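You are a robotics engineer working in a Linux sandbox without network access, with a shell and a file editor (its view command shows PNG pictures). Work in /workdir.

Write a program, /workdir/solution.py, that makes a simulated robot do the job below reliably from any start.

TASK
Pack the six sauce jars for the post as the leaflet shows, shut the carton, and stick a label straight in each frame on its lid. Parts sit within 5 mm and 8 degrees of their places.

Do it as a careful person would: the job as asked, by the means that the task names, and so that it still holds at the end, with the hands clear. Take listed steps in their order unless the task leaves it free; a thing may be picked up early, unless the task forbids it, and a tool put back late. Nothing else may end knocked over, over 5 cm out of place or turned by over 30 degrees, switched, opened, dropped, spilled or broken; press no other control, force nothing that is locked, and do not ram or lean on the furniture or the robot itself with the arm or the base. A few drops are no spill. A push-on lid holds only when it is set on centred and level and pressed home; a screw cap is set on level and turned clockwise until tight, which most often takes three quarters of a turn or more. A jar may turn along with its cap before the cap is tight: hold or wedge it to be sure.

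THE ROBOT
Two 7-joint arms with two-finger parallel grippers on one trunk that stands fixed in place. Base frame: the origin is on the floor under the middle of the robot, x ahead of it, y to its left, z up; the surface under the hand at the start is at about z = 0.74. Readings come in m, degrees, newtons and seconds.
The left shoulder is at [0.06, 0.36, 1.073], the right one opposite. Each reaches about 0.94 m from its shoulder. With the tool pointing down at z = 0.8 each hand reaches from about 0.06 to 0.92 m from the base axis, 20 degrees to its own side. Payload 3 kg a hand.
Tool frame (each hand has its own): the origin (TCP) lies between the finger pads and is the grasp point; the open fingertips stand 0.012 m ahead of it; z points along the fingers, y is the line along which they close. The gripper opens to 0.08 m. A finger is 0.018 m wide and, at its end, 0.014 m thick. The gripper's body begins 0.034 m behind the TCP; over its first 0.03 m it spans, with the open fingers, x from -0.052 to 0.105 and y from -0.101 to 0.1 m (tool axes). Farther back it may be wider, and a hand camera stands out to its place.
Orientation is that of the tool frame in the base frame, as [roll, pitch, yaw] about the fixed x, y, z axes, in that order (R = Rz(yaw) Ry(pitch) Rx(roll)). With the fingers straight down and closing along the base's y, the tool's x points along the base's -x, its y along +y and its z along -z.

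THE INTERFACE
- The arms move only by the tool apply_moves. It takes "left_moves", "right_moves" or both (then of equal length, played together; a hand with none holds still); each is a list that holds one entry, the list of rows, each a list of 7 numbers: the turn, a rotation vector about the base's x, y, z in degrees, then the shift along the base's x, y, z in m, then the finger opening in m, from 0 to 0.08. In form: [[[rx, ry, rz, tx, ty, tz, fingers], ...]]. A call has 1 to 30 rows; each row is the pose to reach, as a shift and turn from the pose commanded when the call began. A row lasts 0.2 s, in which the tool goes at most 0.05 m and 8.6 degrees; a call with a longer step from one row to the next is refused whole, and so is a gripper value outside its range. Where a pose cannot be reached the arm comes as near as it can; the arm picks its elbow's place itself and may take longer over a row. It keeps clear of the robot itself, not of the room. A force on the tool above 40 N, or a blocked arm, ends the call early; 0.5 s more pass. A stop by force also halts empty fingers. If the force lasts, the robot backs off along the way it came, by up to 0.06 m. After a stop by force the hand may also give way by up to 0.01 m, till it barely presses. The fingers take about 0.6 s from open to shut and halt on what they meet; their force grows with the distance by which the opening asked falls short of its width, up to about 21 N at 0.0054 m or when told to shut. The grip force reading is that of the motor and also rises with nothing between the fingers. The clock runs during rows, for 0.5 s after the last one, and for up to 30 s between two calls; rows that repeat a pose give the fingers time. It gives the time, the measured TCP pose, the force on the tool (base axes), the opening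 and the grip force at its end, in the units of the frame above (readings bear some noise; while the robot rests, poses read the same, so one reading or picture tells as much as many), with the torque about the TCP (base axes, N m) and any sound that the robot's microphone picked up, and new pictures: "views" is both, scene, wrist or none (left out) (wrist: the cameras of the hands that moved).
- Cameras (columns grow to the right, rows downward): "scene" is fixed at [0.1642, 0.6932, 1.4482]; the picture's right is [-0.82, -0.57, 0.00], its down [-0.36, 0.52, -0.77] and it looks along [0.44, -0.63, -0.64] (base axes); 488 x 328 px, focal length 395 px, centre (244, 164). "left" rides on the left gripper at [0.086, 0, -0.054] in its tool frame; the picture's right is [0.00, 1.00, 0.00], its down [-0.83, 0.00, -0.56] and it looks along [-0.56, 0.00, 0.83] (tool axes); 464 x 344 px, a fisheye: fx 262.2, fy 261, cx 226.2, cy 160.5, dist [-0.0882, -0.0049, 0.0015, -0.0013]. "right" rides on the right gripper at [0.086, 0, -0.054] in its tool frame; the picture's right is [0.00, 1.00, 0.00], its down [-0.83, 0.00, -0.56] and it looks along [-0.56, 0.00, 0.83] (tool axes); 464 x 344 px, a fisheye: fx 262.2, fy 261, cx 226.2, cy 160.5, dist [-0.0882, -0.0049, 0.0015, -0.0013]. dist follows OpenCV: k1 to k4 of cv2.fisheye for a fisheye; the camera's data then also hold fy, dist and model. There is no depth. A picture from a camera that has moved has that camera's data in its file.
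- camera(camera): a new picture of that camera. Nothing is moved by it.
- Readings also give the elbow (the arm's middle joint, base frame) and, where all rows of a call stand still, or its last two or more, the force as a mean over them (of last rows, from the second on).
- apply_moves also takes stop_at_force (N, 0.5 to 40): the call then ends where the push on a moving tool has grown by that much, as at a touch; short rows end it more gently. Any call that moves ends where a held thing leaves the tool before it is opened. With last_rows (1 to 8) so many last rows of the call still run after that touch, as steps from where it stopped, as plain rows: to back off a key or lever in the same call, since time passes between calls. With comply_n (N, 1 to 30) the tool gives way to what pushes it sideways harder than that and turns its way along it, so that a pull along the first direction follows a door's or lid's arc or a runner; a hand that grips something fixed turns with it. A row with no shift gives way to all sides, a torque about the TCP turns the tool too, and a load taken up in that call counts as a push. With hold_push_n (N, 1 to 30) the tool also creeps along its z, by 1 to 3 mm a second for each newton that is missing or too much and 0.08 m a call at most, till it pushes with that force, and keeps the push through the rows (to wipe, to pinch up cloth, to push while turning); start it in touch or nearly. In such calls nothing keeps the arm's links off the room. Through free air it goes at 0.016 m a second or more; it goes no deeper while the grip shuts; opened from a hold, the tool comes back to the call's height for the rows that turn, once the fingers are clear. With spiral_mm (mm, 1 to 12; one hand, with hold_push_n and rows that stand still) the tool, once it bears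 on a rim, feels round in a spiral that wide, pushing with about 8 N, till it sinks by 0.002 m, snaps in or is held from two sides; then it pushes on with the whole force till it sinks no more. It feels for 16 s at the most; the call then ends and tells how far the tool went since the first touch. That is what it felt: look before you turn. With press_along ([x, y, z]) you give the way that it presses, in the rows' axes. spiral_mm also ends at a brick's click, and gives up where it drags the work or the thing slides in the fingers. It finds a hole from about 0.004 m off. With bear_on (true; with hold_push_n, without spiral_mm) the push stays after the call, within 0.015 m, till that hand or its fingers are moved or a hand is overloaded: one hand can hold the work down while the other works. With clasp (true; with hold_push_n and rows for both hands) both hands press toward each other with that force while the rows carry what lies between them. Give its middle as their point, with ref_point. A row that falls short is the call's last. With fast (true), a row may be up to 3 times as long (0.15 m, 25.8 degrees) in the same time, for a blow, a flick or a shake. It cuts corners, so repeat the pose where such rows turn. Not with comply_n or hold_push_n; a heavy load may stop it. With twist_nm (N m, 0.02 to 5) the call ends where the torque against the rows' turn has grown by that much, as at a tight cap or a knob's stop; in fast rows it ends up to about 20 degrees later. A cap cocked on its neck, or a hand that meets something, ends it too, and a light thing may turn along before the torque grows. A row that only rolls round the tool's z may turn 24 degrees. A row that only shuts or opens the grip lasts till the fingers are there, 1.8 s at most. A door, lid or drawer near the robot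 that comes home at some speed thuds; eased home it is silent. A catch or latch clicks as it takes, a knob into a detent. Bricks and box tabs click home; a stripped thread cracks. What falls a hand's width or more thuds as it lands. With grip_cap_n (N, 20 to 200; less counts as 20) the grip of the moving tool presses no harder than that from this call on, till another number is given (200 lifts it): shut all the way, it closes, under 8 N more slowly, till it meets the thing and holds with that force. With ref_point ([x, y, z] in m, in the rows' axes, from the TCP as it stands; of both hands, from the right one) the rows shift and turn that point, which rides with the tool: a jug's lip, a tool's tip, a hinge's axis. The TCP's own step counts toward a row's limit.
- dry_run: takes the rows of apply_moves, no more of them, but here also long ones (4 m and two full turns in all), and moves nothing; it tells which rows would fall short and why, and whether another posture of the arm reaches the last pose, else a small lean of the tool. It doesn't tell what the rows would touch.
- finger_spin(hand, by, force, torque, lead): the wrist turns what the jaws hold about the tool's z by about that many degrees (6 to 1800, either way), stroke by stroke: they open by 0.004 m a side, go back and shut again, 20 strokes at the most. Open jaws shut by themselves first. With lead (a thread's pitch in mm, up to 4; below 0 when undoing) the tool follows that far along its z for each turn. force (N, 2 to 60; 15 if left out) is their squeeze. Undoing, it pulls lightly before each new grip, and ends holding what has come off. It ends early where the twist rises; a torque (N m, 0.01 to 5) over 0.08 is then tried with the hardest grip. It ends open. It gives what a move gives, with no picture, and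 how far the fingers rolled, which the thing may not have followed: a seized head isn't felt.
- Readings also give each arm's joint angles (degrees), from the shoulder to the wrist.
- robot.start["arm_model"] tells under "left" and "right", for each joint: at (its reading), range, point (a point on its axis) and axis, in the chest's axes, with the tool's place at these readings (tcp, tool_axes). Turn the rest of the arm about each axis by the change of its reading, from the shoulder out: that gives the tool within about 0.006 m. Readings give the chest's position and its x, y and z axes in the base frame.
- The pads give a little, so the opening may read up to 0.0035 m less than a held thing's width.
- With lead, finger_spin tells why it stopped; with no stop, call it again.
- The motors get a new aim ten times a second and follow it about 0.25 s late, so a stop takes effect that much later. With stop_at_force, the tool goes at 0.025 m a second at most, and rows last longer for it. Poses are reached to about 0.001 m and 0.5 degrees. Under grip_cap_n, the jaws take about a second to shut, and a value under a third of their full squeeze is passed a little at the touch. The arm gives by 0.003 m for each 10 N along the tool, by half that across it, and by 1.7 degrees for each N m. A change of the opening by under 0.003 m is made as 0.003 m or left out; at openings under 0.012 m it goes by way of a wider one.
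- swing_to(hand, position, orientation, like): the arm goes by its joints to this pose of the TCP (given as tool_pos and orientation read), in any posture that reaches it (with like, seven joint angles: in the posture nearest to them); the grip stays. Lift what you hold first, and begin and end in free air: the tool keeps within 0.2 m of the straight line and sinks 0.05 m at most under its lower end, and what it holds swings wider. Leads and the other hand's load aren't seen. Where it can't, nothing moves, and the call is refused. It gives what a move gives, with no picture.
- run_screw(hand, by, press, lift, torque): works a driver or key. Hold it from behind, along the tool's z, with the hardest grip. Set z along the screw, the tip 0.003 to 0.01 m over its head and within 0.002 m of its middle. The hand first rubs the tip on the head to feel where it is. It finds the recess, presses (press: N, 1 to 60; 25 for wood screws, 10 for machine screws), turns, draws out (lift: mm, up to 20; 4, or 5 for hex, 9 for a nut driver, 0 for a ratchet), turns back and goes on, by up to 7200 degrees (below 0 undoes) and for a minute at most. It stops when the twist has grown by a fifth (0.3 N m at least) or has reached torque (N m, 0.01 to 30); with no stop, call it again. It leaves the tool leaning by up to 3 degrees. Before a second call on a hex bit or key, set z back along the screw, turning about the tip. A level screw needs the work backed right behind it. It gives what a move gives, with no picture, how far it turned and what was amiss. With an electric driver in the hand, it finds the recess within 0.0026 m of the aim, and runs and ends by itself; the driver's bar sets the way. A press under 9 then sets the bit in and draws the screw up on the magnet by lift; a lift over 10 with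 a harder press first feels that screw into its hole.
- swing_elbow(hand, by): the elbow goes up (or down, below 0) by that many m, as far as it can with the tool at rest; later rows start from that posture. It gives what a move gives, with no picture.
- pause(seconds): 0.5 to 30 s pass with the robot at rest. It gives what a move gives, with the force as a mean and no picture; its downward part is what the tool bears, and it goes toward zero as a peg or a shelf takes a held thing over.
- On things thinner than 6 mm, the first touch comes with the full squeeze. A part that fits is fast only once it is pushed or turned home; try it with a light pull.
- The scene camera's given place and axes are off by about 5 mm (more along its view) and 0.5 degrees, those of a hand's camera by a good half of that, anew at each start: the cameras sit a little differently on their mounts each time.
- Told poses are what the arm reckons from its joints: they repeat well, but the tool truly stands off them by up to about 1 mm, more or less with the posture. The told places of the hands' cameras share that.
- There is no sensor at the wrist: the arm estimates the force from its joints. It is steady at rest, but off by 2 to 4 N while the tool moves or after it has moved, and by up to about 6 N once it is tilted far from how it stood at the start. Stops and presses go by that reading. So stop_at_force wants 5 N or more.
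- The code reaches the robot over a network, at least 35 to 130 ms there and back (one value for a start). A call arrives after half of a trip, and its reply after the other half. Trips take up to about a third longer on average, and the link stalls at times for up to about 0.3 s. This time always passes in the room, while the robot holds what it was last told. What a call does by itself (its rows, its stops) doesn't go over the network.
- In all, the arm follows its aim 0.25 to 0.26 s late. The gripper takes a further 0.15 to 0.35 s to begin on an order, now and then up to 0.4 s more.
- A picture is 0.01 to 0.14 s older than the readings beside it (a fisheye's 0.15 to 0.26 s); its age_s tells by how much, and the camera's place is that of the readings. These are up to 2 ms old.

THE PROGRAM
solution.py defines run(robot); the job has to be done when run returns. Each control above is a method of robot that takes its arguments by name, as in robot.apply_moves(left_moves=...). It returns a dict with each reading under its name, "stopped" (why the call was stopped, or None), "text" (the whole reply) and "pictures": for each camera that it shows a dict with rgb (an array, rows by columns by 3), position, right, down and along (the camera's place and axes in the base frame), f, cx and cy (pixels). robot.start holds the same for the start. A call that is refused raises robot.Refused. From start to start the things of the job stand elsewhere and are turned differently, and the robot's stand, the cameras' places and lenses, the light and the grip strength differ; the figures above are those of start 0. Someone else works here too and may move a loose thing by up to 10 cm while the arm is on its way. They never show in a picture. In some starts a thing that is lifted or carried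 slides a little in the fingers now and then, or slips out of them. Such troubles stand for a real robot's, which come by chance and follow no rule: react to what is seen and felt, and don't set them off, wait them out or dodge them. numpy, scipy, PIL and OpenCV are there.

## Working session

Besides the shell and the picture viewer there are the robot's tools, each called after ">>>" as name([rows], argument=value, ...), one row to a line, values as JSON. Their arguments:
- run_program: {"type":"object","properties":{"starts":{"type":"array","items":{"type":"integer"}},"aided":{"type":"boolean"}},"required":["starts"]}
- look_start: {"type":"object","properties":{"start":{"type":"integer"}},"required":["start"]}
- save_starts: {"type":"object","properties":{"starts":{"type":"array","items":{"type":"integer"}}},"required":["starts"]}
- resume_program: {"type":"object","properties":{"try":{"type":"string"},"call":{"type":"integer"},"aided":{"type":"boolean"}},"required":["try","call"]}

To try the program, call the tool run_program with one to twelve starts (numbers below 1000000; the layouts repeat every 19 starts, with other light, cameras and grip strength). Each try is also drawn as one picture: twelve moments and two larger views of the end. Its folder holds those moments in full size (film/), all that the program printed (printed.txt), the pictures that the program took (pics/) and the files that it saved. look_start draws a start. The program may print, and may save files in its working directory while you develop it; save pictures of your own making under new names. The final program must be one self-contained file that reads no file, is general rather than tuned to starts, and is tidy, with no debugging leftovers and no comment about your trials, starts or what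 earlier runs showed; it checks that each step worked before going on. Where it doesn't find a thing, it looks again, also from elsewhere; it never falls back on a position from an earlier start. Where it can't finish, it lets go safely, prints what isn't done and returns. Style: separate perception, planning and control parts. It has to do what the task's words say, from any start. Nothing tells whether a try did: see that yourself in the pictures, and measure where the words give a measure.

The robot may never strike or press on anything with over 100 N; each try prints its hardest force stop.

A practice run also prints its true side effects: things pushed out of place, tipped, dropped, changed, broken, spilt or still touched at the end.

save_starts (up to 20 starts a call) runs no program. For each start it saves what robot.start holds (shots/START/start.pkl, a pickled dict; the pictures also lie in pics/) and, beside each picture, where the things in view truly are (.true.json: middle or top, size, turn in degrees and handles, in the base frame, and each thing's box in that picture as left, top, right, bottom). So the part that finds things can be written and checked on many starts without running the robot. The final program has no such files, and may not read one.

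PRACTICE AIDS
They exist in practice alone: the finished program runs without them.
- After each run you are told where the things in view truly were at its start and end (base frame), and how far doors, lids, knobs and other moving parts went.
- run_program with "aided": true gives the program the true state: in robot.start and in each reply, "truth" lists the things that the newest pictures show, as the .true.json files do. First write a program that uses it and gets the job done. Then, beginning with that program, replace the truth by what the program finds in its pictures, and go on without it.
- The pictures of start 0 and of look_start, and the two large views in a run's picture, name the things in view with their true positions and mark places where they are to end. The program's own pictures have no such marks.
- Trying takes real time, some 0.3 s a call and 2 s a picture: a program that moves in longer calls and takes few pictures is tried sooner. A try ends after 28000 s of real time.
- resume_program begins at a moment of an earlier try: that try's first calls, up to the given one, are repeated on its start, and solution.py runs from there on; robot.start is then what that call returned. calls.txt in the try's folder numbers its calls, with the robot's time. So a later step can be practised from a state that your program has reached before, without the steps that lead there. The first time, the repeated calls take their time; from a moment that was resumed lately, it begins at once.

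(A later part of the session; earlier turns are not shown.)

```bash
cd /workdir && cat dev/p5_job.py
```

```text
# ---------------------------------------------------------------------------
# Control 2: both arms, getting about the bench and looking at it
# ---------------------------------------------------------------------------

TRIES = 6
LOOK_HEIGHT = BENCH + 0.125


class Hands:
    """One arm is busy at a time. The other one rests, or watches it with its camera."""

    def __init__(self, robot, bench):
        self.arms, self.bench = {side: Arm(robot, side) for side in SIDES}, bench
        self.busy, self.idle = self.arms.values()
        self.watching = False

    @property
    def loaded(self):
        """The arm that holds something, or None."""
        return next((arm for arm in self.arms.values() if arm.load is not None), None)

    def travel(self, arm, goal, opening=WIDE_OPEN):
        """Go by a clear way; empty fingers take the given opening."""
        opening = opening if arm.load is None else None
        obstacles = Obstacles(self.bench.besides(arm.load))
        route = plan_route(arm.side, arm.aim, goal, arm.columns(opening), obstacles)
        arm.move(*route, pace=CRUISE if arm.load is None else CARRY, opening=opening)

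    def use(self, side):
        """The arm on this side, once the other one is out of its way."""
        if side != self.busy.side:
            self.busy, self.idle = self.idle, self.busy
        self.watching = False
        if np.abs(self.idle.aim - rest_pose(self.idle.side)).max() > 0.02:
            self.travel(self.idle, rest_pose(self.idle.side))
        return self.busy

    def set_down(self, pose, tool):
        """Let the held thing go at a pose, which it has with the tool at the given one, and rise."""
        arm = self.use(self.loaded.side)
        thing = arm.load
        self.travel(arm, raised(tool, 0.05))
        arm.move(raised(tool, 0.015), raised(tool, -0.001), pace=SLOW, guard=7)
        arm.let_go(min(arm.opening + 0.018, WIDE_OPEN))
        thing.pose = pose
        arm.move(raised(arm.aim, 0.07), pace=RISE)

    def put_back(self):
        self.set_down(self.loaded.source, self.loaded.taken_at)

    def back_off(self, arm):
        """Rise clear with what is still held, or with open fingers."""
        for _ in range(2):
            with contextlib.suppress(Setback):
                if arm.load is not None and not arm.holds():
                    self.bench.note_fall(arm.load, arm.source)
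                    arm.unload()
                if arm.load is None and arm.opening < 0.05:
                    arm.set_fingers(arm.opening + 0.014)
                arm.move(raised(arm.pose, max(LOOK_HEIGHT - arm.pose[2, 3], 0.01)), pace=SLOW)
                return

    @contextlib.contextmanager
    def recovering(self):
        """A setback ends the block, and leaves the hands ready for another try."""
        try:
            yield
        except Setback as setback:
            print(f"Setback: {setback}.")
            for arm in self.busy, self.idle:
                self.back_off(arm)

    def withdraw(self):
        """Put back whatever is still held, and take both hands clear."""
        for _ in range(TRIES):
            with self.recovering():
                if self.loaded:
                    self.put_back()
                self.use(self.busy.side)
                self.use(self.idle.side)
                return

    def views(self):
        return [self.busy.look()] + ([self.idle.watch(self.busy)] if self.watching else [])

    def view_of(self, place, distance, swing):
        """A list with one picture of a place, or with none if the busy arm cannot get there."""
        arm = self.use(self.busy.side)
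        pose = plan_viewpoint(arm.side, place, distance, swing, Obstacles(self.bench.besides(arm.load)))
        if pose is None:
            return []
        self.travel(arm, pose)
        return [arm.look()]

    def sweep(self):
        """Pictures of the whole bench, as far as empty hands can take them."""
        views = []
        for side in (side for side in SIDES if self.arms[side].load is None):
            arm = self.use(side)
            for pose in sweep_poses(side):
                self.travel(arm, pose)
                views.append(arm.look())
        return views

    def post_watcher(self):
        """Bring the idle hand's camera to where it sees the busy hand's load over the parcel."""
        hand = hand_as_thing(self.busy.pose, self.busy.opening)
        pose = plan_watch(self.idle.side, hand, self.busy.load, self.bench.parcel, self.bench.things)
        if pose is not None:
            self.watching = True
            with contextlib.suppress(Setback):      # a view from short of that pose will do
                self.travel(self.idle, pose)

    def take_stock(self):
        """Find all things of the job, with closer looks at doubtful ones."""
        views = self.sweep()
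        for _ in range(3):
            doubtful = self.bench.take_stock(views)
            if not doubtful:
                break
            for thing in doubtful[:3]:
                self.use(min(SIDES, key=lambda side: abs(np.linalg.norm(thing.place - SHOULDERS[side]) - 0.55)))
                views += self.view_of(thing.place, 0.28, 0)

    def calibrate(self, side):
        """Learn how a hand's camera sits, from pictures of the foam pad taken from three sides."""
        pad, mount = self.bench.one(PAD), self.arms[side].mount
        for _ in range(TRIES):
            with self.recovering():
                self.use(side)
                views = [view for swing in (-70, 0, 70) for view in self.view_of(pad.place, 0.22, swing)]
                before = pad.pose, mount.pose
                fit([pad], views, others=self.bench.things, reaches=WIDE_FIT, mounts=[mount])
                if pad.support > 0.85:
                    return
                pad.pose, mount.pose = before
                self.locate(pad)
        raise Unfinished(f"the {side} camera could not be calibrated")

    def locate(self, thing):
        """Find a thing from where the busy arm is, else from elsewhere. Returns the picture if the first one did."""
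        bench, view, views = self.bench, self.busy.look(), []
        if bench.confirm(thing, [view]) or bench.search(thing, [view], 0.15):
            return view
        for swing in (0, -60, 60):
            fresh = self.view_of(thing.place, 0.30, swing)
            if fresh and (bench.confirm(thing, fresh) or bench.search(thing, fresh, 0.22)):
                return None
            views += fresh
        if (views and bench.search(thing, views, 0.15, perched=True)) or bench.search(thing, self.sweep(), 1.0):
            return None
        raise Unfinished(f"the {thing.shape.name} cannot be found")

    def locate_parcel(self):
        """Find the parcel under the held thing; returns the pictures that show it."""
        parcel, views = self.bench.parcel, self.views()
        if self.bench.confirm(parcel, views) or self.bench.search(parcel, views, 0.15):
            return views
        self.use(self.idle.side)
        self.locate(parcel)
        raise Setback(f"the {parcel.shape.name} was hidden or has been moved")


# ---------------------------------------------------------------------------
# Control 3: bringing parts to their seats
# ---------------------------------------------------------------------------

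class Packer:
    def __init__(self, hands):
        self.hands, self.bench = hands, hands.bench

    def plan(self, part, goal):
        return plan_transfer(part, goal, self.bench.besides(part), self.hands.busy.side)

    def next_part(self, shape, goal):
        """The loose part that lies in or on the parcel, else the nearest one that a hand can bring to the goal."""
        def distance(part):
            return flat_distance(part.pose, self.bench.parcel.pose)

        parts = sorted(self.bench.loose(shape), key=distance)
        return next((part for part in parts if distance(part) < 0.11 or self.plan(part, goal)), parts[0])

    def approach(self, part, goal):
        """Bring a hand over a part, for a grasp that also suits its goal; returns the grasp and a picture."""
        view = None
        for _ in range(TRIES):
            plan = self.plan(part, goal)
            if plan is None:
                break
            arm, tool = self.hands.use(plan.side), part.pose @ turn(Z, plan.turn) @ plan.grasp
            above = raised(tool, max(LOOK_HEIGHT - tool[2, 3], 0.06))
            if view is not None and flat_distance(arm.pose, above) < 0.02 and (arm.pose[:3, 0] @ above[:3, 0]) > 0.8:
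                part.pose = part.pose @ turn(Z, plan.turn)
                arm.move(above, raised(tool, 0.032), pace=CARRY)
                return plan.grasp, view
            self.hands.travel(arm, above, HANDLING[part.shape].approach)
            view = self.hands.locate(part)
            for moved in self.bench.review([view], part.place) if view else []:
                with contextlib.suppress(Unfinished):
                    self.hands.locate(moved)
        raise Setback(f"the {part.shape.name} is not where the hand can take it")

    def pick(self, part, goal):
        """Take a part and lift it a little."""
        tool_in_part, view = self.approach(part, goal)
        arm, way = self.hands.busy, HANDLING[part.shape]
        before, views = part.pose, [arm.look()]
        if not self.bench.confirm(part, views) or flat_distance(before, part.pose) > 4 * MM:
            raise Setback(f"the {part.shape.name} is no longer under the hand")
        self.bench.confirm(part, views + [view])
        tool = part.pose @ tool_in_part
        if not arm.move(raised(tool, 0.030), tool, pace=SLOW, guard=7):
            raise Setback(f"the fingers met something at the {part.shape.name}")
        arm.set_fingers(way.squeeze)
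        if not arm.take(part, inverse(tool_in_part), way.width):
            raise Setback(f"the fingers did not get hold of the {part.shape.name}")
        arm.move(raised(arm.aim, 0.02), pace=SLOW)

    def best_turn(self, goal):
        """The turn that the held part best has at a goal."""
        arm = self.hands.busy
        way = HANDLING[arm.load.shape]
        cost, angle = best_turn(arm.side, raised(goal, way.drop), inverse(arm.grip), way.turns, way.release,
                                Obstacles(self.bench.besides(arm.load)))
        if not np.isfinite(cost):
            raise Setback(f"the hand cannot bring the {arm.load.shape.name} to its place")
        return turn(Z, angle)

    def fetch(self, part, goal):
        """Take a part in a grasp that suits its goal. A fallen or distant one is first stood on a free spot."""
        if self.plan(part, goal) is None:
            spot = plan_stopover(part, goal, self.bench.besides(part), self.bench.spots, self.hands.busy.side)
            if spot is None:
                raise Unfinished(f"no hand can bring the {part.shape.name} to its place")
            self.pick(part, spot)
            spot = spot @ self.best_turn(spot)
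            self.hands.set_down(spot, spot @ inverse(self.hands.busy.grip))
        self.pick(part, goal)

    def carry(self, seat, watched):
        """Bring the held part high over its seat; returns its turn there."""
        arm = self.hands.use(self.hands.loaded.side)
        turned = self.best_turn(seat.pose)
        tops = [apply(thing.pose, thing.shape.tops)[:, 2].max() for thing in self.bench.packed]
        over = raised(seat.pose @ turned, max([*tops, BENCH + 0.064]) + 0.016 - seat.pose[2, 3])
        self.hands.travel(arm, over @ inverse(arm.grip))
        if watched:
            self.hands.post_watcher()
        return turned

    def aim(self, seat, watched):
        """Bring the held part right over the mouth of its seat, by pictures that show both; returns its turn."""
        turned, arm = self.carry(seat, watched), self.hands.busy
        part, way = arm.load, HANDLING[arm.load.shape]
        for attempt in range(8):
            views = self.hands.locate_parcel()
            if not self.bench.fit_held(part, seat.base, views, arm.pose, arm.pinch):
                raise Setback(f"the {part.shape.name} cannot be seen over its place")
            arm.grip = inverse(arm.pose) @ part.pose
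            over = raised(seat.pose @ turned, way.mouth + 0.006)
            aside, high, lean = misfit(part.shape, part.pose, over)
            if aside < way.play * (1 + attempt / 4) and high < 4 * MM and lean < 2:
                return turned
            if aside > 15 * MM:
                turned = self.carry(seat, watched)
            elif not arm.move(*(raised(over, up) @ inverse(arm.grip) for up in (max(high, 0) / 2, 0)), pace=SLOW, guard=7):
                break
        raise Setback(f"the {part.shape.name} cannot be lined up with its place")

    def insert(self, seat, watched):
        """Lower the held part till it is home, let go and rise."""
        turned, arm = self.aim(seat, watched), self.hands.busy
        part, way = arm.load, HANDLING[arm.load.shape]
        path = [seat.pose @ step @ turned @ inverse(arm.grip) for step in way_in(part.shape)]
        arm.move(*path, pace=CREEP, guard=way.push)
        if 2.5 * MM < arm.pose[2, 3] - path[-1][2, 3] < way.snug:
            arm.move(path[-1], pace=CREEP, guard=2 * way.push)
        short = arm.pose[2, 3] - path[-1][2, 3]
        if short > 5 * MM:
            arm.move(raised(arm.pose, way.mouth + 0.012 - short), pace=SLOW)
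            raise Setback(f"the {part.shape.name} does not go in")
        arm.let_go(way.release)
        arm.move(raised(arm.aim, 0.06), pace=RISE)

    def sits(self, part, seat):
        """Whether a part that left the fingers sits in its seat; in doubt, it is looked at from the sides too."""
        if flat_distance(part.pose, seat.pose) > 0.03:
            return False
        turned = turn(Z, 180 * (part.pose[:3, 0] @ seat.pose[:3, 0] < 0))
        views = self.hands.views()
        for swing in (None, -50, 50):
            if swing is not None:
                views += self.hands.view_of(seat.pose[:3, 3] + 0.04 * Z, 0.22, swing)
            part.pose = seat.pose @ turned
            seen = self.bench.fit_seated(part, seat.base, views)
            aside, high, lean = misfit(part.shape, part.pose, seat.pose @ turned)
            if seen and aside < 4 * MM and high < 4 * MM and lean < 6:
                part.pose = upright(*part.place[:2], seat.pose[2, 3], yaw_of(part.pose))
                return True
        return False

    def pack_one(self, shape, seats):
        """Put a part in the first of the free seats; returns the seat in which it is then seen."""
        hands = self.hands
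        for attempt in range(TRIES):
            with hands.recovering():
                if hands.loaded and attempt % 3 == 2:
                    hands.put_back()
                if not hands.loaded:
                    part = self.next_part(shape, seats[0].pose)
                    self.fetch(part, seats[0].pose)
                self.insert(seats[0], HANDLING[shape].watched or attempt > 0)
            with hands.recovering():
                if not hands.loaded:
                    seat = min(seats, key=lambda seat: flat_distance(seat.pose, part.pose))
                    if self.sits(part, seat):
                        self.bench.mark_packed(part)
                        return seat
                    hands.locate(part)
        raise Unfinished(f"the {shape.name} could not be put in its place")

    def pack(self, shape, seats):
        while seats:
            filled = self.pack_one(shape, seats)
            seats = [seat for seat in seats if seat is not filled]


# ---------------------------------------------------------------------------
# Control 4: sticking labels
# ---------------------------------------------------------------------------

PINCHED_LABEL = 0.0002, 0.002       # the range of the opening's reading while a label is held


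class Labeller:
    def __init__(self, hands):
        self.hands, self.bench = hands, hands.bench

    def approach(self, label, frame):
        """Bring a hand over the label's tab; returns the moves that it is to make."""
        others = [thing for thing in self.bench.things if thing.shape not in (FEEDER, ADDRESS, FRAGILE)]
        for _ in range(TRIES):
            moves = plan_label(label, frame.pose, others)
            if moves is None:
                raise Unfinished(f"no hand can reach the {label.shape.name}")
            arm, before = self.hands.use(moves.side), label.pose
            self.hands.travel(arm, label.pose @ moves.under_tab(0, moves.JAW, 14, 50), moves.JAW * MM)
            if self.hands.locate(label) and flat_distance(before, label.pose) < 6 * MM:
                return moves
        raise Setback(f"the {label.shape.name} does not stay in one place")

    def pinch_tab(self, label, moves):
        """Bend the tab up with the lower finger and shut the fingers on it; returns whether they hold it."""
        arm, bend = self.hands.busy, moves.slope - 10

        def under(*how):
            return label.pose @ moves.under_tab(*how)

        if not arm.move(*(under(0, moves.JAW, back, up) for back, up in ((14, 45), (14, 0), (2, 0))), pace=SLOW, guard=7):
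            return False
        arm.move(*(under(angle, moves.JAW) for angle in np.arange(10, bend + 1, 5)), pace=(0.003, 2))
        for gap in np.linspace(moves.JAW, 0, 8)[1:]:
            arm.set_fingers(gap * MM, under(moves.slope - 10 * gap / moves.JAW, gap))
        arm.set_fingers(0.0)
        return arm.take(label, moves.grip, PINCHED_LABEL)

    def peel(self, label, frame):
        """Take a label off the feeder; returns the moves for laying it."""
        moves = self.approach(label, frame)
        arm, start = self.hands.busy, label.pose
        if not self.pinch_tab(label, moves):
            arm.set_fingers(max(arm.asked, 0.014))
            arm.move(shift(*(-0.025 * start[:3, 1])) @ arm.aim, pace=SLOW)
            raise Setback(f"the fingers did not get hold of the {label.shape.name}")
        arm.move(*(start @ moves.peeled(angle) for angle in np.arange(10, moves.slope + 1, 5)),
                 start @ moves.peeled(moves.slope, 30), pace=PEEL)
        return moves.for_laying()

    def aim(self, frame, moves):
        """Bring the held label over its frame; returns the change of the tool's poses that makes up for any slide."""
        arm = self.hands.use(self.hands.loaded.side)
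        label, before = arm.load, frame.pose
        self.hands.travel(arm, frame.pose @ moves.hanging())
        self.hands.post_watcher()
        views = self.hands.locate_parcel()
        if flat_distance(before, frame.pose) > 15 * MM:
            raise Setback("the parcel has been moved")
        self.bench.fit_held(label, frame.base, views, arm.pose, arm.pinch, (0, -4, -8, 4, 8))
        arm.grip = inverse(arm.pose) @ label.pose
        return arm.pinch @ inverse(arm.grip)

    def lay(self, frame, moves):
        """Set the label's far end down and roll the rest onto the lid, up to the tab."""
        slide, arm = self.aim(frame, moves), self.hands.busy
        arm.move(frame.pose @ moves.peeled(moves.slope, 16) @ slide, pace=CARRY)
        arm.move(*(frame.pose @ moves.peeled(angle) @ slide for angle in np.arange(moves.slope, 14, -7)), pace=PEEL)
        arm.move(frame.pose @ moves.laid(slide) @ slide, pace=(0.001, 1), guard=7)

    def let_go(self, frame, moves):
        arm = self.hands.busy
        label, (parted, rocked) = arm.load, moves.letting_go(inverse(frame.pose) @ arm.pose, arm.grip)
        arm.unload()
        arm.move(arm.aim)
        for pose, gap in zip(parted, (8, moves.PARTED)):
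            arm.set_fingers(gap * MM, frame.pose @ pose)
        arm.move(frame.pose @ rocked, pace=CREEP, guard=7)
        arm.set_fingers(0.06)
        arm.move(raised(arm.aim, 0.09), pace=RISE)
        arm.set_fingers(0.0)
        if arm.take(label, arm.pinch, PINCHED_LABEL):
            raise Setback(f"the {label.shape.name} stuck to the fingers")

    def press_on(self, label, frame, moves):
        """Press each third of a laid label down with the fingertips; returns whether it is then seen in its frame."""
        arm = self.hands.busy
        for third in (1, 0, -1):
            arm.move(frame.pose @ moves.dab(third, 25), frame.pose @ moves.dab(third, 6), pace=CARRY, opening=0.0)
            arm.move(frame.pose @ moves.dab(third, -6), pace=CREEP, guard=10)
            arm.move(frame.pose @ moves.dab(third, 25), pace=SLOW)
        arm.move(frame.pose @ moves.dab(0, 60), pace=CARRY)
        views = self.hands.views()
        self.bench.confirm(frame.base, views)
        label.pose = frame.pose
        seen = self.bench.confirm(label, views)
        return seen and flat_distance(label.pose, frame.pose) < 5 * MM and abs(yaw_of(inverse(frame.pose) @ label.pose)) < 8

    def stick(self, shape, frame):
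        """Returns whether the label is seen straight in its frame."""
        hands, label = self.hands, self.bench.one(shape)
        for _ in range(TRIES):
            with hands.recovering():
                if not hands.loaded:
                    moves = self.peel(label, frame)
                self.lay(frame, moves)
                self.let_go(frame, moves)
            if not hands.loaded and flat_distance(label.pose, frame.pose) < 0.04:
                break
        else:
            raise Unfinished(f"the {shape.name} could not be brought to its frame")
        straight = False
        for _ in range(2):
            with hands.recovering():
                straight = straight or self.press_on(label, frame, moves)
        self.bench.mark_packed(label)
        return straight


# ---------------------------------------------------------------------------
# The job
# ---------------------------------------------------------------------------

def leaflet_steps(hands, flaws):
    """Does the job; yields the name of each step before it begins."""
    bench, packer, labeller = hands.bench, Packer(hands), Labeller(hands)
    yield "finding the things"
    hands.take_stock()
    for side in reversed(SIDES):
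        hands.calibrate(side)
    for step, shape, offsets in (("the foam pad", PAD, [PAD_SEAT]), ("the long divider", LONG, [LONG_SEAT]),
                                 ("the short dividers", SHORT, SHORT_SEATS), ("the net sleeves", SLEEVE, CELL_SEATS)):
        yield step
        packer.pack(shape, [Seat(bench.parcel, offset) for offset in offsets])
    yield "the jars"
    packer.pack(JAR, [Seat(thing, np.eye(4)) for thing in bench.packed if thing.shape is SLEEVE])
    yield "the lid"
    packer.pack(LID, [Seat(bench.parcel, LID_SEAT)])
    for shape, offset in LABEL_FRAMES:
        yield f"the {shape.name}"
        if not labeller.stick(shape, Seat(bench.parcel, offset)):
            flaws.append(f"the {shape.name} is not seen straight in its frame")


def run(robot):
    hands, step, flaws = Hands(robot, Bench()), None, []
    try:
        for step in leaflet_steps(hands, flaws):
            print(f"Step: {step}.")
    except (Setback, Unfinished) as trouble:
        flaws.append(f"{step} and what follows, as {trouble}")
    hands.withdraw()
    print(f"Not done: {'; '.join(flaws)}." if flaws else "The parcel is packed, shut and labelled.")
```

```bash
cd /workdir && cat dev/p0_geom.py dev/p2_things.py dev/p2b_bench.py
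```

```text
import contextlib
import copy
import itertools
from dataclasses import dataclass

import cv2
import numpy as np
from scipy import ndimage
from scipy.spatial.transform import Rotation

# ---------------------------------------------------------------------------
# Geometry: poses are 4 x 4 matrices, lengths are in m, angles in degrees
# ---------------------------------------------------------------------------

MM = 0.001
X, Y, Z = np.eye(3)
DOWN = np.diag([-1.0, 1.0, -1.0, 1.0])      # fingers down, hand camera looking ahead


def shift(x=0.0, y=0.0, z=0.0):
    pose = np.eye(4)
    pose[:3, 3] = x, y, z
    return pose


def turn(axis, degrees):
    pose = np.eye(4)
    pose[:3, :3] = Rotation.from_rotvec(np.asarray(axis) * degrees, degrees=True).as_matrix()
    return pose


def upright(x, y, z, yaw=0.0):
    return shift(x, y, z) @ turn(Z, yaw)


def raised(pose, height):
    return shift(z=height) @ pose


def inverse(pose):
    out = np.eye(4)
    out[:3, :3] = pose[:3, :3].T
    out[:3, 3] = -pose[:3, :3].T @ pose[:3, 3]
    return out


def apply(pose, points):
    return np.asarray(points) @ pose[:3, :3].T + pose[:3, 3]


def nudged(pose, twist):
    """The pose after a small shift and turn (radians), both in its own axes."""
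    step = shift(*twist[:3])
    step[:3, :3] = Rotation.from_rotvec(twist[3:]).as_matrix()
    return pose @ step


def twist_of(pose):
    return np.r_[pose[:3, 3], Rotation.from_matrix(pose[:3, :3]).as_rotvec()]


def yaw_of(pose):
    return np.degrees(np.arctan2(pose[1, 0] - pose[0, 1], pose[0, 0] + pose[1, 1]))


def lean_of(pose):
    return np.degrees(np.arccos(np.clip(pose[2, 2], -1, 1)))


def wrap(degrees, period=360.0):
    return (degrees + period / 2) % period - period / 2


def unit(vectors):
    return vectors / np.maximum(np.linalg.norm(vectors, axis=-1, keepdims=True), 1e-12)


def flat_distance(a, b):
    return float(np.linalg.norm(a[:2, 3] - b[:2, 3]))


# ---------------------------------------------------------------------------
# Perception 2: the things of this job (x runs along a thing, y away from its front)
# ---------------------------------------------------------------------------

BENCH = 0.74
BENCH_AREA = (0.14, -0.56), (1.06, 0.62)


def carton_shape():
    shape = Shape("carton", 180)
    shape.rectangle(96, 65, 46, "light|brown", (22, 16))
    shape.rectangle(93, 62, 46, "light|brown", (22, 16), sense=-1)
    shape.rectangle(100, 69, 24, "brown", (12, 8))
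    shape.rectangle(100, 69, 0, "brown", (12, 8))
    for side in (-1, 1):
        shape.box((-96, 96), (side * 62, side * 65), (0, 46))
        shape.box((side * 93, side * 96), (-65, 65), (0, 46))
        shape.box((-100, 100), (side * 65, side * 69), (0, 24))
        shape.box((side * 96, side * 100), (-69, 69), (0, 24))
    shape.patch("brown", 0.5, 42, border(94, 63))
    shape.patch("brown", 0.5, 12, border(96, 65))
    shape.patch("brown", -0.5, 46, border(107, 76))
    shape.patch("brown", -0.3, 0, border(109, 78))
    return shape


def pad_shape():
    shape = Shape("foam pad", 180, soft_width=33.3, held_tint="light|dark")
    shape.rectangle(86, 60, 10, "light", (20, 14))
    for y in (-31, 31):
        shape.circle(14, 10, "light", 14, sense=-1, y=y)
    shape.box((-86, 86), (-60, 60), (0, 10))
    shape.patch("white", 0.6, 10, border(79, 53))
    shape.patch("white", -0.6, 10, border(93, 67))
    shape.patch("white", 0.3, 10, round_about(21) + (0, 31), round_about(21) - (0, 31))
    shape.patch("white", -0.3, 8, round_about(6) + (0, 31), round_about(6) - (0, 31))
    return shape


def divider_shape(name, half):
    shape = Shape(name, 180, held_tint="light|dark|brown")
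    for side in (-1, 1):
        shape.line((-half, side * 1.5, 34), (half, side * 1.5, 34), -side * Y, "light|brown", int(half / 3.5))
        shape.line((-half, side * 1.5, 0), (half, side * 1.5, 0), Z, "brown", int(half / 7))
        for face in (-1.5, 1.5):
            shape.line((side * half, face, 0), (side * half, face, 34), unit(-side * X - face / 1.5 * Y), "brown", 10)
        for z, inward in ((0, Z), (34, -Z)):
            shape.line((side * half, -1.5, z), (side * half, 1.5, z), unit(inward - side * X), "brown", 3)
    shape.box((-half, half), (-1.5, 1.5), (0, 34))
    for z in (10, 26):
        shape.patch("brown", 0.5, z, area((4 - half, half - 4), (0, 0)))
    shape.patch("brown", -0.5, 42, area((-half, half), (0, 0)))
    shape.patch("brown", -0.5, 18, *(area((side * (half + 5), side * (half + 11)), (0, 0)) for side in (-1, 1)))
    return shape


def rack_shape():
    """The block in whose slots the dividers stand; it is known by them."""
    shape = Shape("rack", 360)
    for divider, offset in RACK_SLOTS:
        shape.include(divider, offset)
    shape.box((-35, 35), (-60, 60), (0, 17))
    shape.patch("brown", 0.3, 15, area((-28, 28), (-54, 54)))
    shape.patch("brown", 0.4, 26, area((-60, -40), (-42, 0), 42), area((40, 60), (-42, 0), 42))
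    shape.patch("brown", 0.4, 26, area((-88, -44), (42, 42)), area((44, 88), (42, 42)))
    shape.patch("brown", -0.6, 26, area((-92, -70), (-42, 0), 21), area((70, 92), (-42, 0), 21),
                area((-104, -100), (36, 48)), area((100, 104), (36, 48)))
    shape.patch("brown", -0.5, 15, area((-80, 80), (72, 72)), area((-60, 60), (-72, -72)))
    shape.guesses = [turn(Z, half) @ shift(x * MM) for half in (0, 180) for x in (-18, 0, 18)]
    return shape


def on_its_side(radius, height):
    """A shape for the patches of a round thing that lies with its top towards x."""
    shape = Shape("fallen", 360)
    shape.guesses = [shift((x - height / 2) * MM, 0, radius * MM) @ turn(Y, 90) for x in (0, -6, 6)]
    return shape


def sleeve_shape():
    shape = Shape("net sleeve", 0, soft_width=53)
    shape.circle(25, 46.3, "pink|mauve", 28, rod=1.8)
    shape.circle(25, 46.3, "pink|mauve", 28, rod=-1.8)
    shape.circle(26.8, 1.5, "pink|mauve", 20)
    shape.drum(24.5, 0, 43)
    shape.top(round_about(26.5, 30), 48)
    shape.patch("pink", 1.0, 46, round_about(25, 40))
    shape.patch("pink", -0.5, 46, round_about(34, 40))
    shape.patch("pink", -0.3, 46, round_about(15))
    shape.fallen = on_its_side(26.5, 48)
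    for y in (0, 15, 24):
        z = 26.5 + np.sqrt(25 ** 2 - y ** 2)
        shape.fallen.patch("pink", 0.4, z, area((-22, 22), (-y, y), 44))
        shape.fallen.patch("pink", -0.2, z, area((-32, 32), (-y, y), 64))
    return shape


def jar_shape():
    shape = Shape("sauce jar", 0)
    shape.circle(20.9, 69.5, "gold", 32)
    shape.circle(21.2, 58.6, "yellow", 24, inward=Z)
    shape.circle(22.3, 40.6, "red", 24, inward=Z)
    shape.circle(21.9, 1.5, "red", 24, inward=Z)
    for side, (low, high, radius, tint, count) in itertools.product((-1, 1), (
            (58, 70, 21.0, "gold", 2), (40, 58, 22.0, "red", 4), (16, 40, 22.3, "light|dark", 5), (2, 16, 22.0, "red", 2))):
        shape.line((0, 0, low), (0, 0, high), X, tint, count, rod=side * radius)
    shape.drum(22.0, 1, 56)
    shape.drum(20.9, 56, 69)
    shape.top(np.vstack([round_about(22), round_about(12, 12)]), 70)
    shape.patch("gold", 1.0, 68, round_about(16), round_about(8, 12))
    shape.patch("gold", -0.7, 70, round_about(31))
    shape.fallen = on_its_side(22, 70)
    shape.fallen.patch("gold", 0.4, 42, area((27, 33), (-9, 9)))
    shape.fallen.patch("red", 0.6, 42, area((9, 20), (-9, 9)), area((-31, -24), (-9, 9)))
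    shape.fallen.patch("red", -0.4, 42, area((-15, 0), (-9, 9)))
    return shape


def lid_shape():
    shape = Shape("lid", 180)
    shape.rectangle(100, 69, 67, "light|brown", (22, 16))
    shape.rectangle(100, 69, 0, "brown", (14, 10))
    for side in (-1, 1):
        shape.rectangle(32, 48.75, 67, "line", (6, 9), x=side * 55)
        shape.line((0, -36, 96.5), (0, 36, 96.5), X, "red", 8, rod=side * 5)
    shape.box((-100, 100), (-69, 69), (0, 67))
    shape.box((-4, 4), (-47, 47), (92.5, 100.5))
    shape.patch("brown", 0.6, 66, border(93, 62))
    shape.patch("brown", -0.6, 67, border(108, 77))
    shape.patch("red", 0.6, 96, area((0, 0), (-36, 36)))
    return shape


def label_shape(name, hue):
    shape = Shape(name, 180, held_tint="light|dark|red")
    shape.rectangle(25, 40, 0, "light" if hue == "white" else "red", (20, 16))
    shape.box((-25, 25), (-40, 40), (-0.2, 0))
    shape.patch(hue, 1.0, 0, border(20, 35))
    shape.patch(hue, -0.8, 0, border(31, 46))
    return shape


def feeder_shape():
    """The dark block on which the labels wait; the origin is midway between them."""
    shape = Shape("label feeder", 360)
    for label, offset in FEEDER_SPOTS:
        shape.include(label, offset)
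    shape.box((-76, 76), (-13, 50), (0, 85))
    shape.patch("red", 0.7, 86, border(20, 35) + (40, 0))
    shape.patch("red", -0.5, 86, border(31, 46) + (40, 0))
    shape.patch("white", 0.4, 86, border(20, 35) - (40, 0))
    shape.patch("white", -0.6, 85, area((-9, 9), (-8, 40)), area((-66, 66), (45, 45)))
    return shape


def leaflet_shape():
    """A sheet leaning back from its lower edge, known by the two lowest drawings."""
    shape = Shape("leaflet", 360)
    back, rise = np.cos(np.radians(60)), np.sin(np.radians(60))
    for up, left, right in ((38, -140, -70), (60, -140, -125), (22, 56, 144), (78, 56, 144)):
        shape.patch("brown", 0.25, up * rise, area((left, right), (up * back,) * 2))
    shape.patch("red", 0.25, 50 * rise, area((118, 134), (50 * back,) * 2))
    shape.patch("brown", -0.6, 50 * rise, *(area(xs, (50 * back,) * 2) for xs in ((-195, -160), (-45, 40), (160, 195))))
    sheet = area((-212, 212), (0, 310), 8)
    shape.top(sheet * (1, back), sheet[:, 1] * rise + 4)
    return shape


LONG, SHORT = divider_shape("long divider", 92), divider_shape("short divider", 61)
FRAGILE, ADDRESS = label_shape("fragile label", "red"), label_shape("address label", "white")
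RACK_SLOTS = (LONG, (0, 42, 7)), (SHORT, (0, 0, 7)), (SHORT, (0, -42, 7))
FEEDER_SPOTS = (FRAGILE, (40, 0, 86)), (ADDRESS, (-40, 0, 86))
CARTON, PAD, SLEEVE, JAR, LID = carton_shape(), pad_shape(), sleeve_shape(), jar_shape(), lid_shape()
RACK, FEEDER, LEAFLET = rack_shape(), feeder_shape(), leaflet_shape()


# ---------------------------------------------------------------------------
# Perception 3: what stands where
# ---------------------------------------------------------------------------

class Setback(Exception):
    """A step went wrong in a way that another try may mend."""


class Unfinished(Exception):
    """The job cannot be finished."""


SURE = 0.55             # share of a thing's marks that must lie on edges for it to count as seen
SURE_IN_HAND = 0.4      # less will do for a thing that the fingers feel
FEW_MARKS = 12
WIDE_FIT = (12, 8, 5, 3, 2, 1.5, 1.5)
PINCHED, ASKEW = spread(3, 0.4, 3, 0.3, 3, 0.4), spread(30, 30, 8, 10, 10, 20)
PERCHES = BENCH + np.array([47, 66, 84]) * MM       # heights at which a falling thing may be caught by others
FOOTPRINTS = {LID: (110, 80), CARTON: (110, 80), SLEEVE: (25, 25), JAR: (25, 25), LONG: (92, 12), SHORT: (61, 12)}


def is_seen(thing):
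    return thing.support >= (SURE_IN_HAND if thing.held else SURE) and thing.marks_seen >= FEW_MARKS


def facing_away(pose):
    """Of a pose and its half turn, the one whose y axis points away from the robot or to its right."""
    return pose if abs(wrap(yaw_of(pose) + 110)) < 90 else pose @ turn(Z, 180)


def hand_as_thing(tool, opening):
    """A hand that blocks the other camera's sight."""
    shape = Shape("hand", 360)
    shape.boxes = hand_blocks(opening) + [(np.array([80, 0, -70]) * MM, np.array([30, 20, 32]) * MM)]
    return Thing(shape, tool)


class Bench:
    """The things in their last seen poses. A packed thing keeps its pose in the parcel's frame."""

    CENSUS = (LID, 1), (CARTON, 1), (PAD, 1), (RACK, 1), (FEEDER, 1), (LEAFLET, 1), (SLEEVE, 6), (JAR, 6)

    def __init__(self):
        self.things, self.packed = [], {}
        self.parcel = None      # the carton, and its lid once it is shut
        self.spots = []         # where parts stood, and may stand again

    def one(self, shape):
        return next(thing for thing in self.things if thing.shape is shape)

    def loose(self, shape):
        return [thing for thing in self.things if thing.shape is shape and thing not in self.packed]

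    def besides(self, *excluded):
        return [thing for thing in self.things if thing not in excluded]

    def mark_packed(self, thing):
        if thing.shape is LID:
            self.things, self.packed, self.parcel = self.besides(self.parcel, *self.packed), {}, thing
        else:
            self.packed[thing] = inverse(self.parcel.pose) @ thing.pose

    def _accept(self, thing, before):
        """Keep a newly fitted pose if the pictures bear it out; returns whether they do."""
        if not is_seen(thing):
            thing.pose = before
        elif thing in self.packed:
            self.mark_packed(thing)
        for part, offset in self.packed.items():
            part.pose = self.parcel.pose @ offset
        return is_seen(thing)

    def note_fall(self, thing, source):
        """Guess where a thing that slipped came to rest: back at its source, or on the bench below it."""
        near = flat_distance(thing.pose, source) < 0.03
        thing.pose = source if near else upright(*thing.place[:2], BENCH, yaw_of(thing.pose))

    def taken(self, place, seeker=None):
        """Whether a place lies within a thing that is already known."""
        for thing in self.besides(seeker, *(self.packed if seeker is self.parcel else ())):
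            local = apply(inverse(thing.pose), place)
            if (np.abs(local[:2]) < np.array(FOOTPRINTS.get(thing.shape, 0)) * MM).all():
                if local[2] < thing.shape.tops[:, 2].max() - 10 * MM:
                    return True
        return False

    def _best_matches(self, survey, shape, pattern, z, count, seeker=None, freedom=ON_BENCH):
        """Things of a shape where a pattern of hues fits best, ranked by hues and edges together."""
        found = [(score, pose) for score, pose in survey.candidates(pattern, z, count + 30)
                 if not self.taken(pose[:3, 3], seeker)][:count + 2]
        ranked = []
        for score, pose in found:
            guesses = [Thing(shape, pose @ guess) for guess in pattern.guesses]
            for thing in guesses:
                fit([thing], survey.views, in_own_axes(freedom, thing.pose), self.besides(seeker))
            best = max(guesses, key=lambda thing: thing.support)
            ranked.append((score + 0.5 * best.support, best))
        return [thing for _, thing in sorted(ranked, key=lambda pair: -pair[0])[:count]]

    def take_stock(self, views):
        """Find everything in pictures of the whole bench; returns the things that remain doubtful."""
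        self.things = []
        survey = Survey(views, *BENCH_AREA)
        for shape, count in self.CENSUS:
            if shape is LEAFLET:
                self.things.append(Thing(shape, survey.candidates(shape, BENCH, 1, np.arange(-150.0, -29, 3))[0][1]))
            else:
                self.things += self._best_matches(survey, shape, shape, BENCH, count)
            if shape is PAD:
                fit(self.things, views, mounts=list({view.mount: None for view in views}))
                survey = Survey(views, *BENCH_AREA)
        doubtful = [thing for thing in self.things if thing.shape is not LEAFLET and not is_seen(thing)]
        self.parcel = self.one(CARTON)
        for thing in self.parcel, self.one(LID):
            thing.pose = facing_away(thing.pose)
        self.spots = [thing.pose for thing in self.things if thing.shape in (PAD, SLEEVE, JAR)]
        for holder, slots in (RACK, RACK_SLOTS), (FEEDER, FEEDER_SPOTS):
            self.things += [Thing(shape, self.one(holder).pose @ shift(*np.array(offset) * MM))
                            for shape, offset in slots]
        return doubtful

    def confirm(self, thing, views):
        """Refine a thing's pose; if the pictures do not bear it out, leave it as it was."""
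        before = thing.pose
        guesses = [shift(x * MM, y * MM) @ before for x, y in itertools.product((0, -4, 4, -8, 8), repeat=2)]
        fit_from(guesses, [thing], views, in_own_axes(ON_BENCH, before), self.things)
        return self._accept(thing, before)

    def search(self, thing, views, radius, perched=False):
        """Look for a thing, upright or fallen, within a radius of its last place; its front stays on the same side."""
        shape, before, middle = thing.shape, thing.pose, thing.place[:2]
        survey = Survey(views, np.maximum(middle - radius, BENCH_AREA[0]), np.minimum(middle + radius, BENCH_AREA[1]))
        levels, freedom = (PERCHES, ASKEW) if perched else ([thing.level], ON_BENCH)
        matches = [match for pattern in (shape, shape.fallen) if pattern for z in levels
                   for match in self._best_matches(survey, shape, pattern, z, 1, thing, freedom)
                   if is_seen(match) and not self.taken(match.place, thing)]
        if not matches:
            return False
        match = max(matches, key=lambda match: match.support)
        flipped = shape.period == 180 and match.pose[:3, 0] @ before[:3, 0] < 0
        thing.pose, thing.support, thing.marks_seen = match.pose @ turn(Z, 180 * flipped), match.support, match.marks_seen
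        return self._accept(thing, before)

    def fit_pair(self, thing, base, views, guesses, freedom):
        """Fit a thing together with what it goes into; returns whether the thing is seen."""
        before = thing.pose, base.pose
        fit_from(guesses, [thing, base], views, [freedom, spread(3, 3, 0, 0, 0, 2)], self.things)
        self._accept(base, before[1])
        return self._accept(thing, before[0])

    def fit_held(self, thing, base, views, tool, pinch, slides=(0, 3, 6, 9)):
        """A held thing can only slide and swing between the finger pads, from the pose in which it was pinched."""
        x, _, z, _, swing, _ = twist_of(inverse(tool) @ thing.pose @ inverse(pinch))
        guesses = [tool @ shift(x + along * MM, 0, z + out * MM) @ turn(Y, np.degrees(swing) + more) @ pinch
                   for out, along, more in itertools.product(slides, (0, -4, 4), (0, -3, 3, -7, 7, -12, 12))]
        return self.fit_pair(thing, base, views, guesses, in_own_axes(PINCHED, pinch))

    def fit_seated(self, thing, base, views):
        """A thing that was let go at its seat may stand higher there, or be caught by one end."""
        half, heights = thing.shape.tops[:, 0].max(), (0, 4, 9, 15, 22, 32)
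        guesses = [thing.pose @ shift(z=(left + right) / 2 * MM) @ turn(Y, np.degrees((left - right) * MM / 2 / half))
                   for left, right in itertools.product(heights, heights)]
        return self.fit_pair(thing, base, views, guesses, spread(2, 2, 1.5, 1.5, 1.5, 1.5))

    def review(self, views, place):
        """Refine the loose things round a place; returns those that are gone from the pictures."""
        missing = []
        for thing in self.besides(*self.packed):
            if thing.shape in (CARTON, LID, PAD, SLEEVE, JAR) and 0 < np.linalg.norm(thing.place - place) < 0.2:
                if not self.confirm(thing, views) and thing.marks_seen > 40 and thing.support < 0.3:
                    missing.append(thing)
        return missing
```

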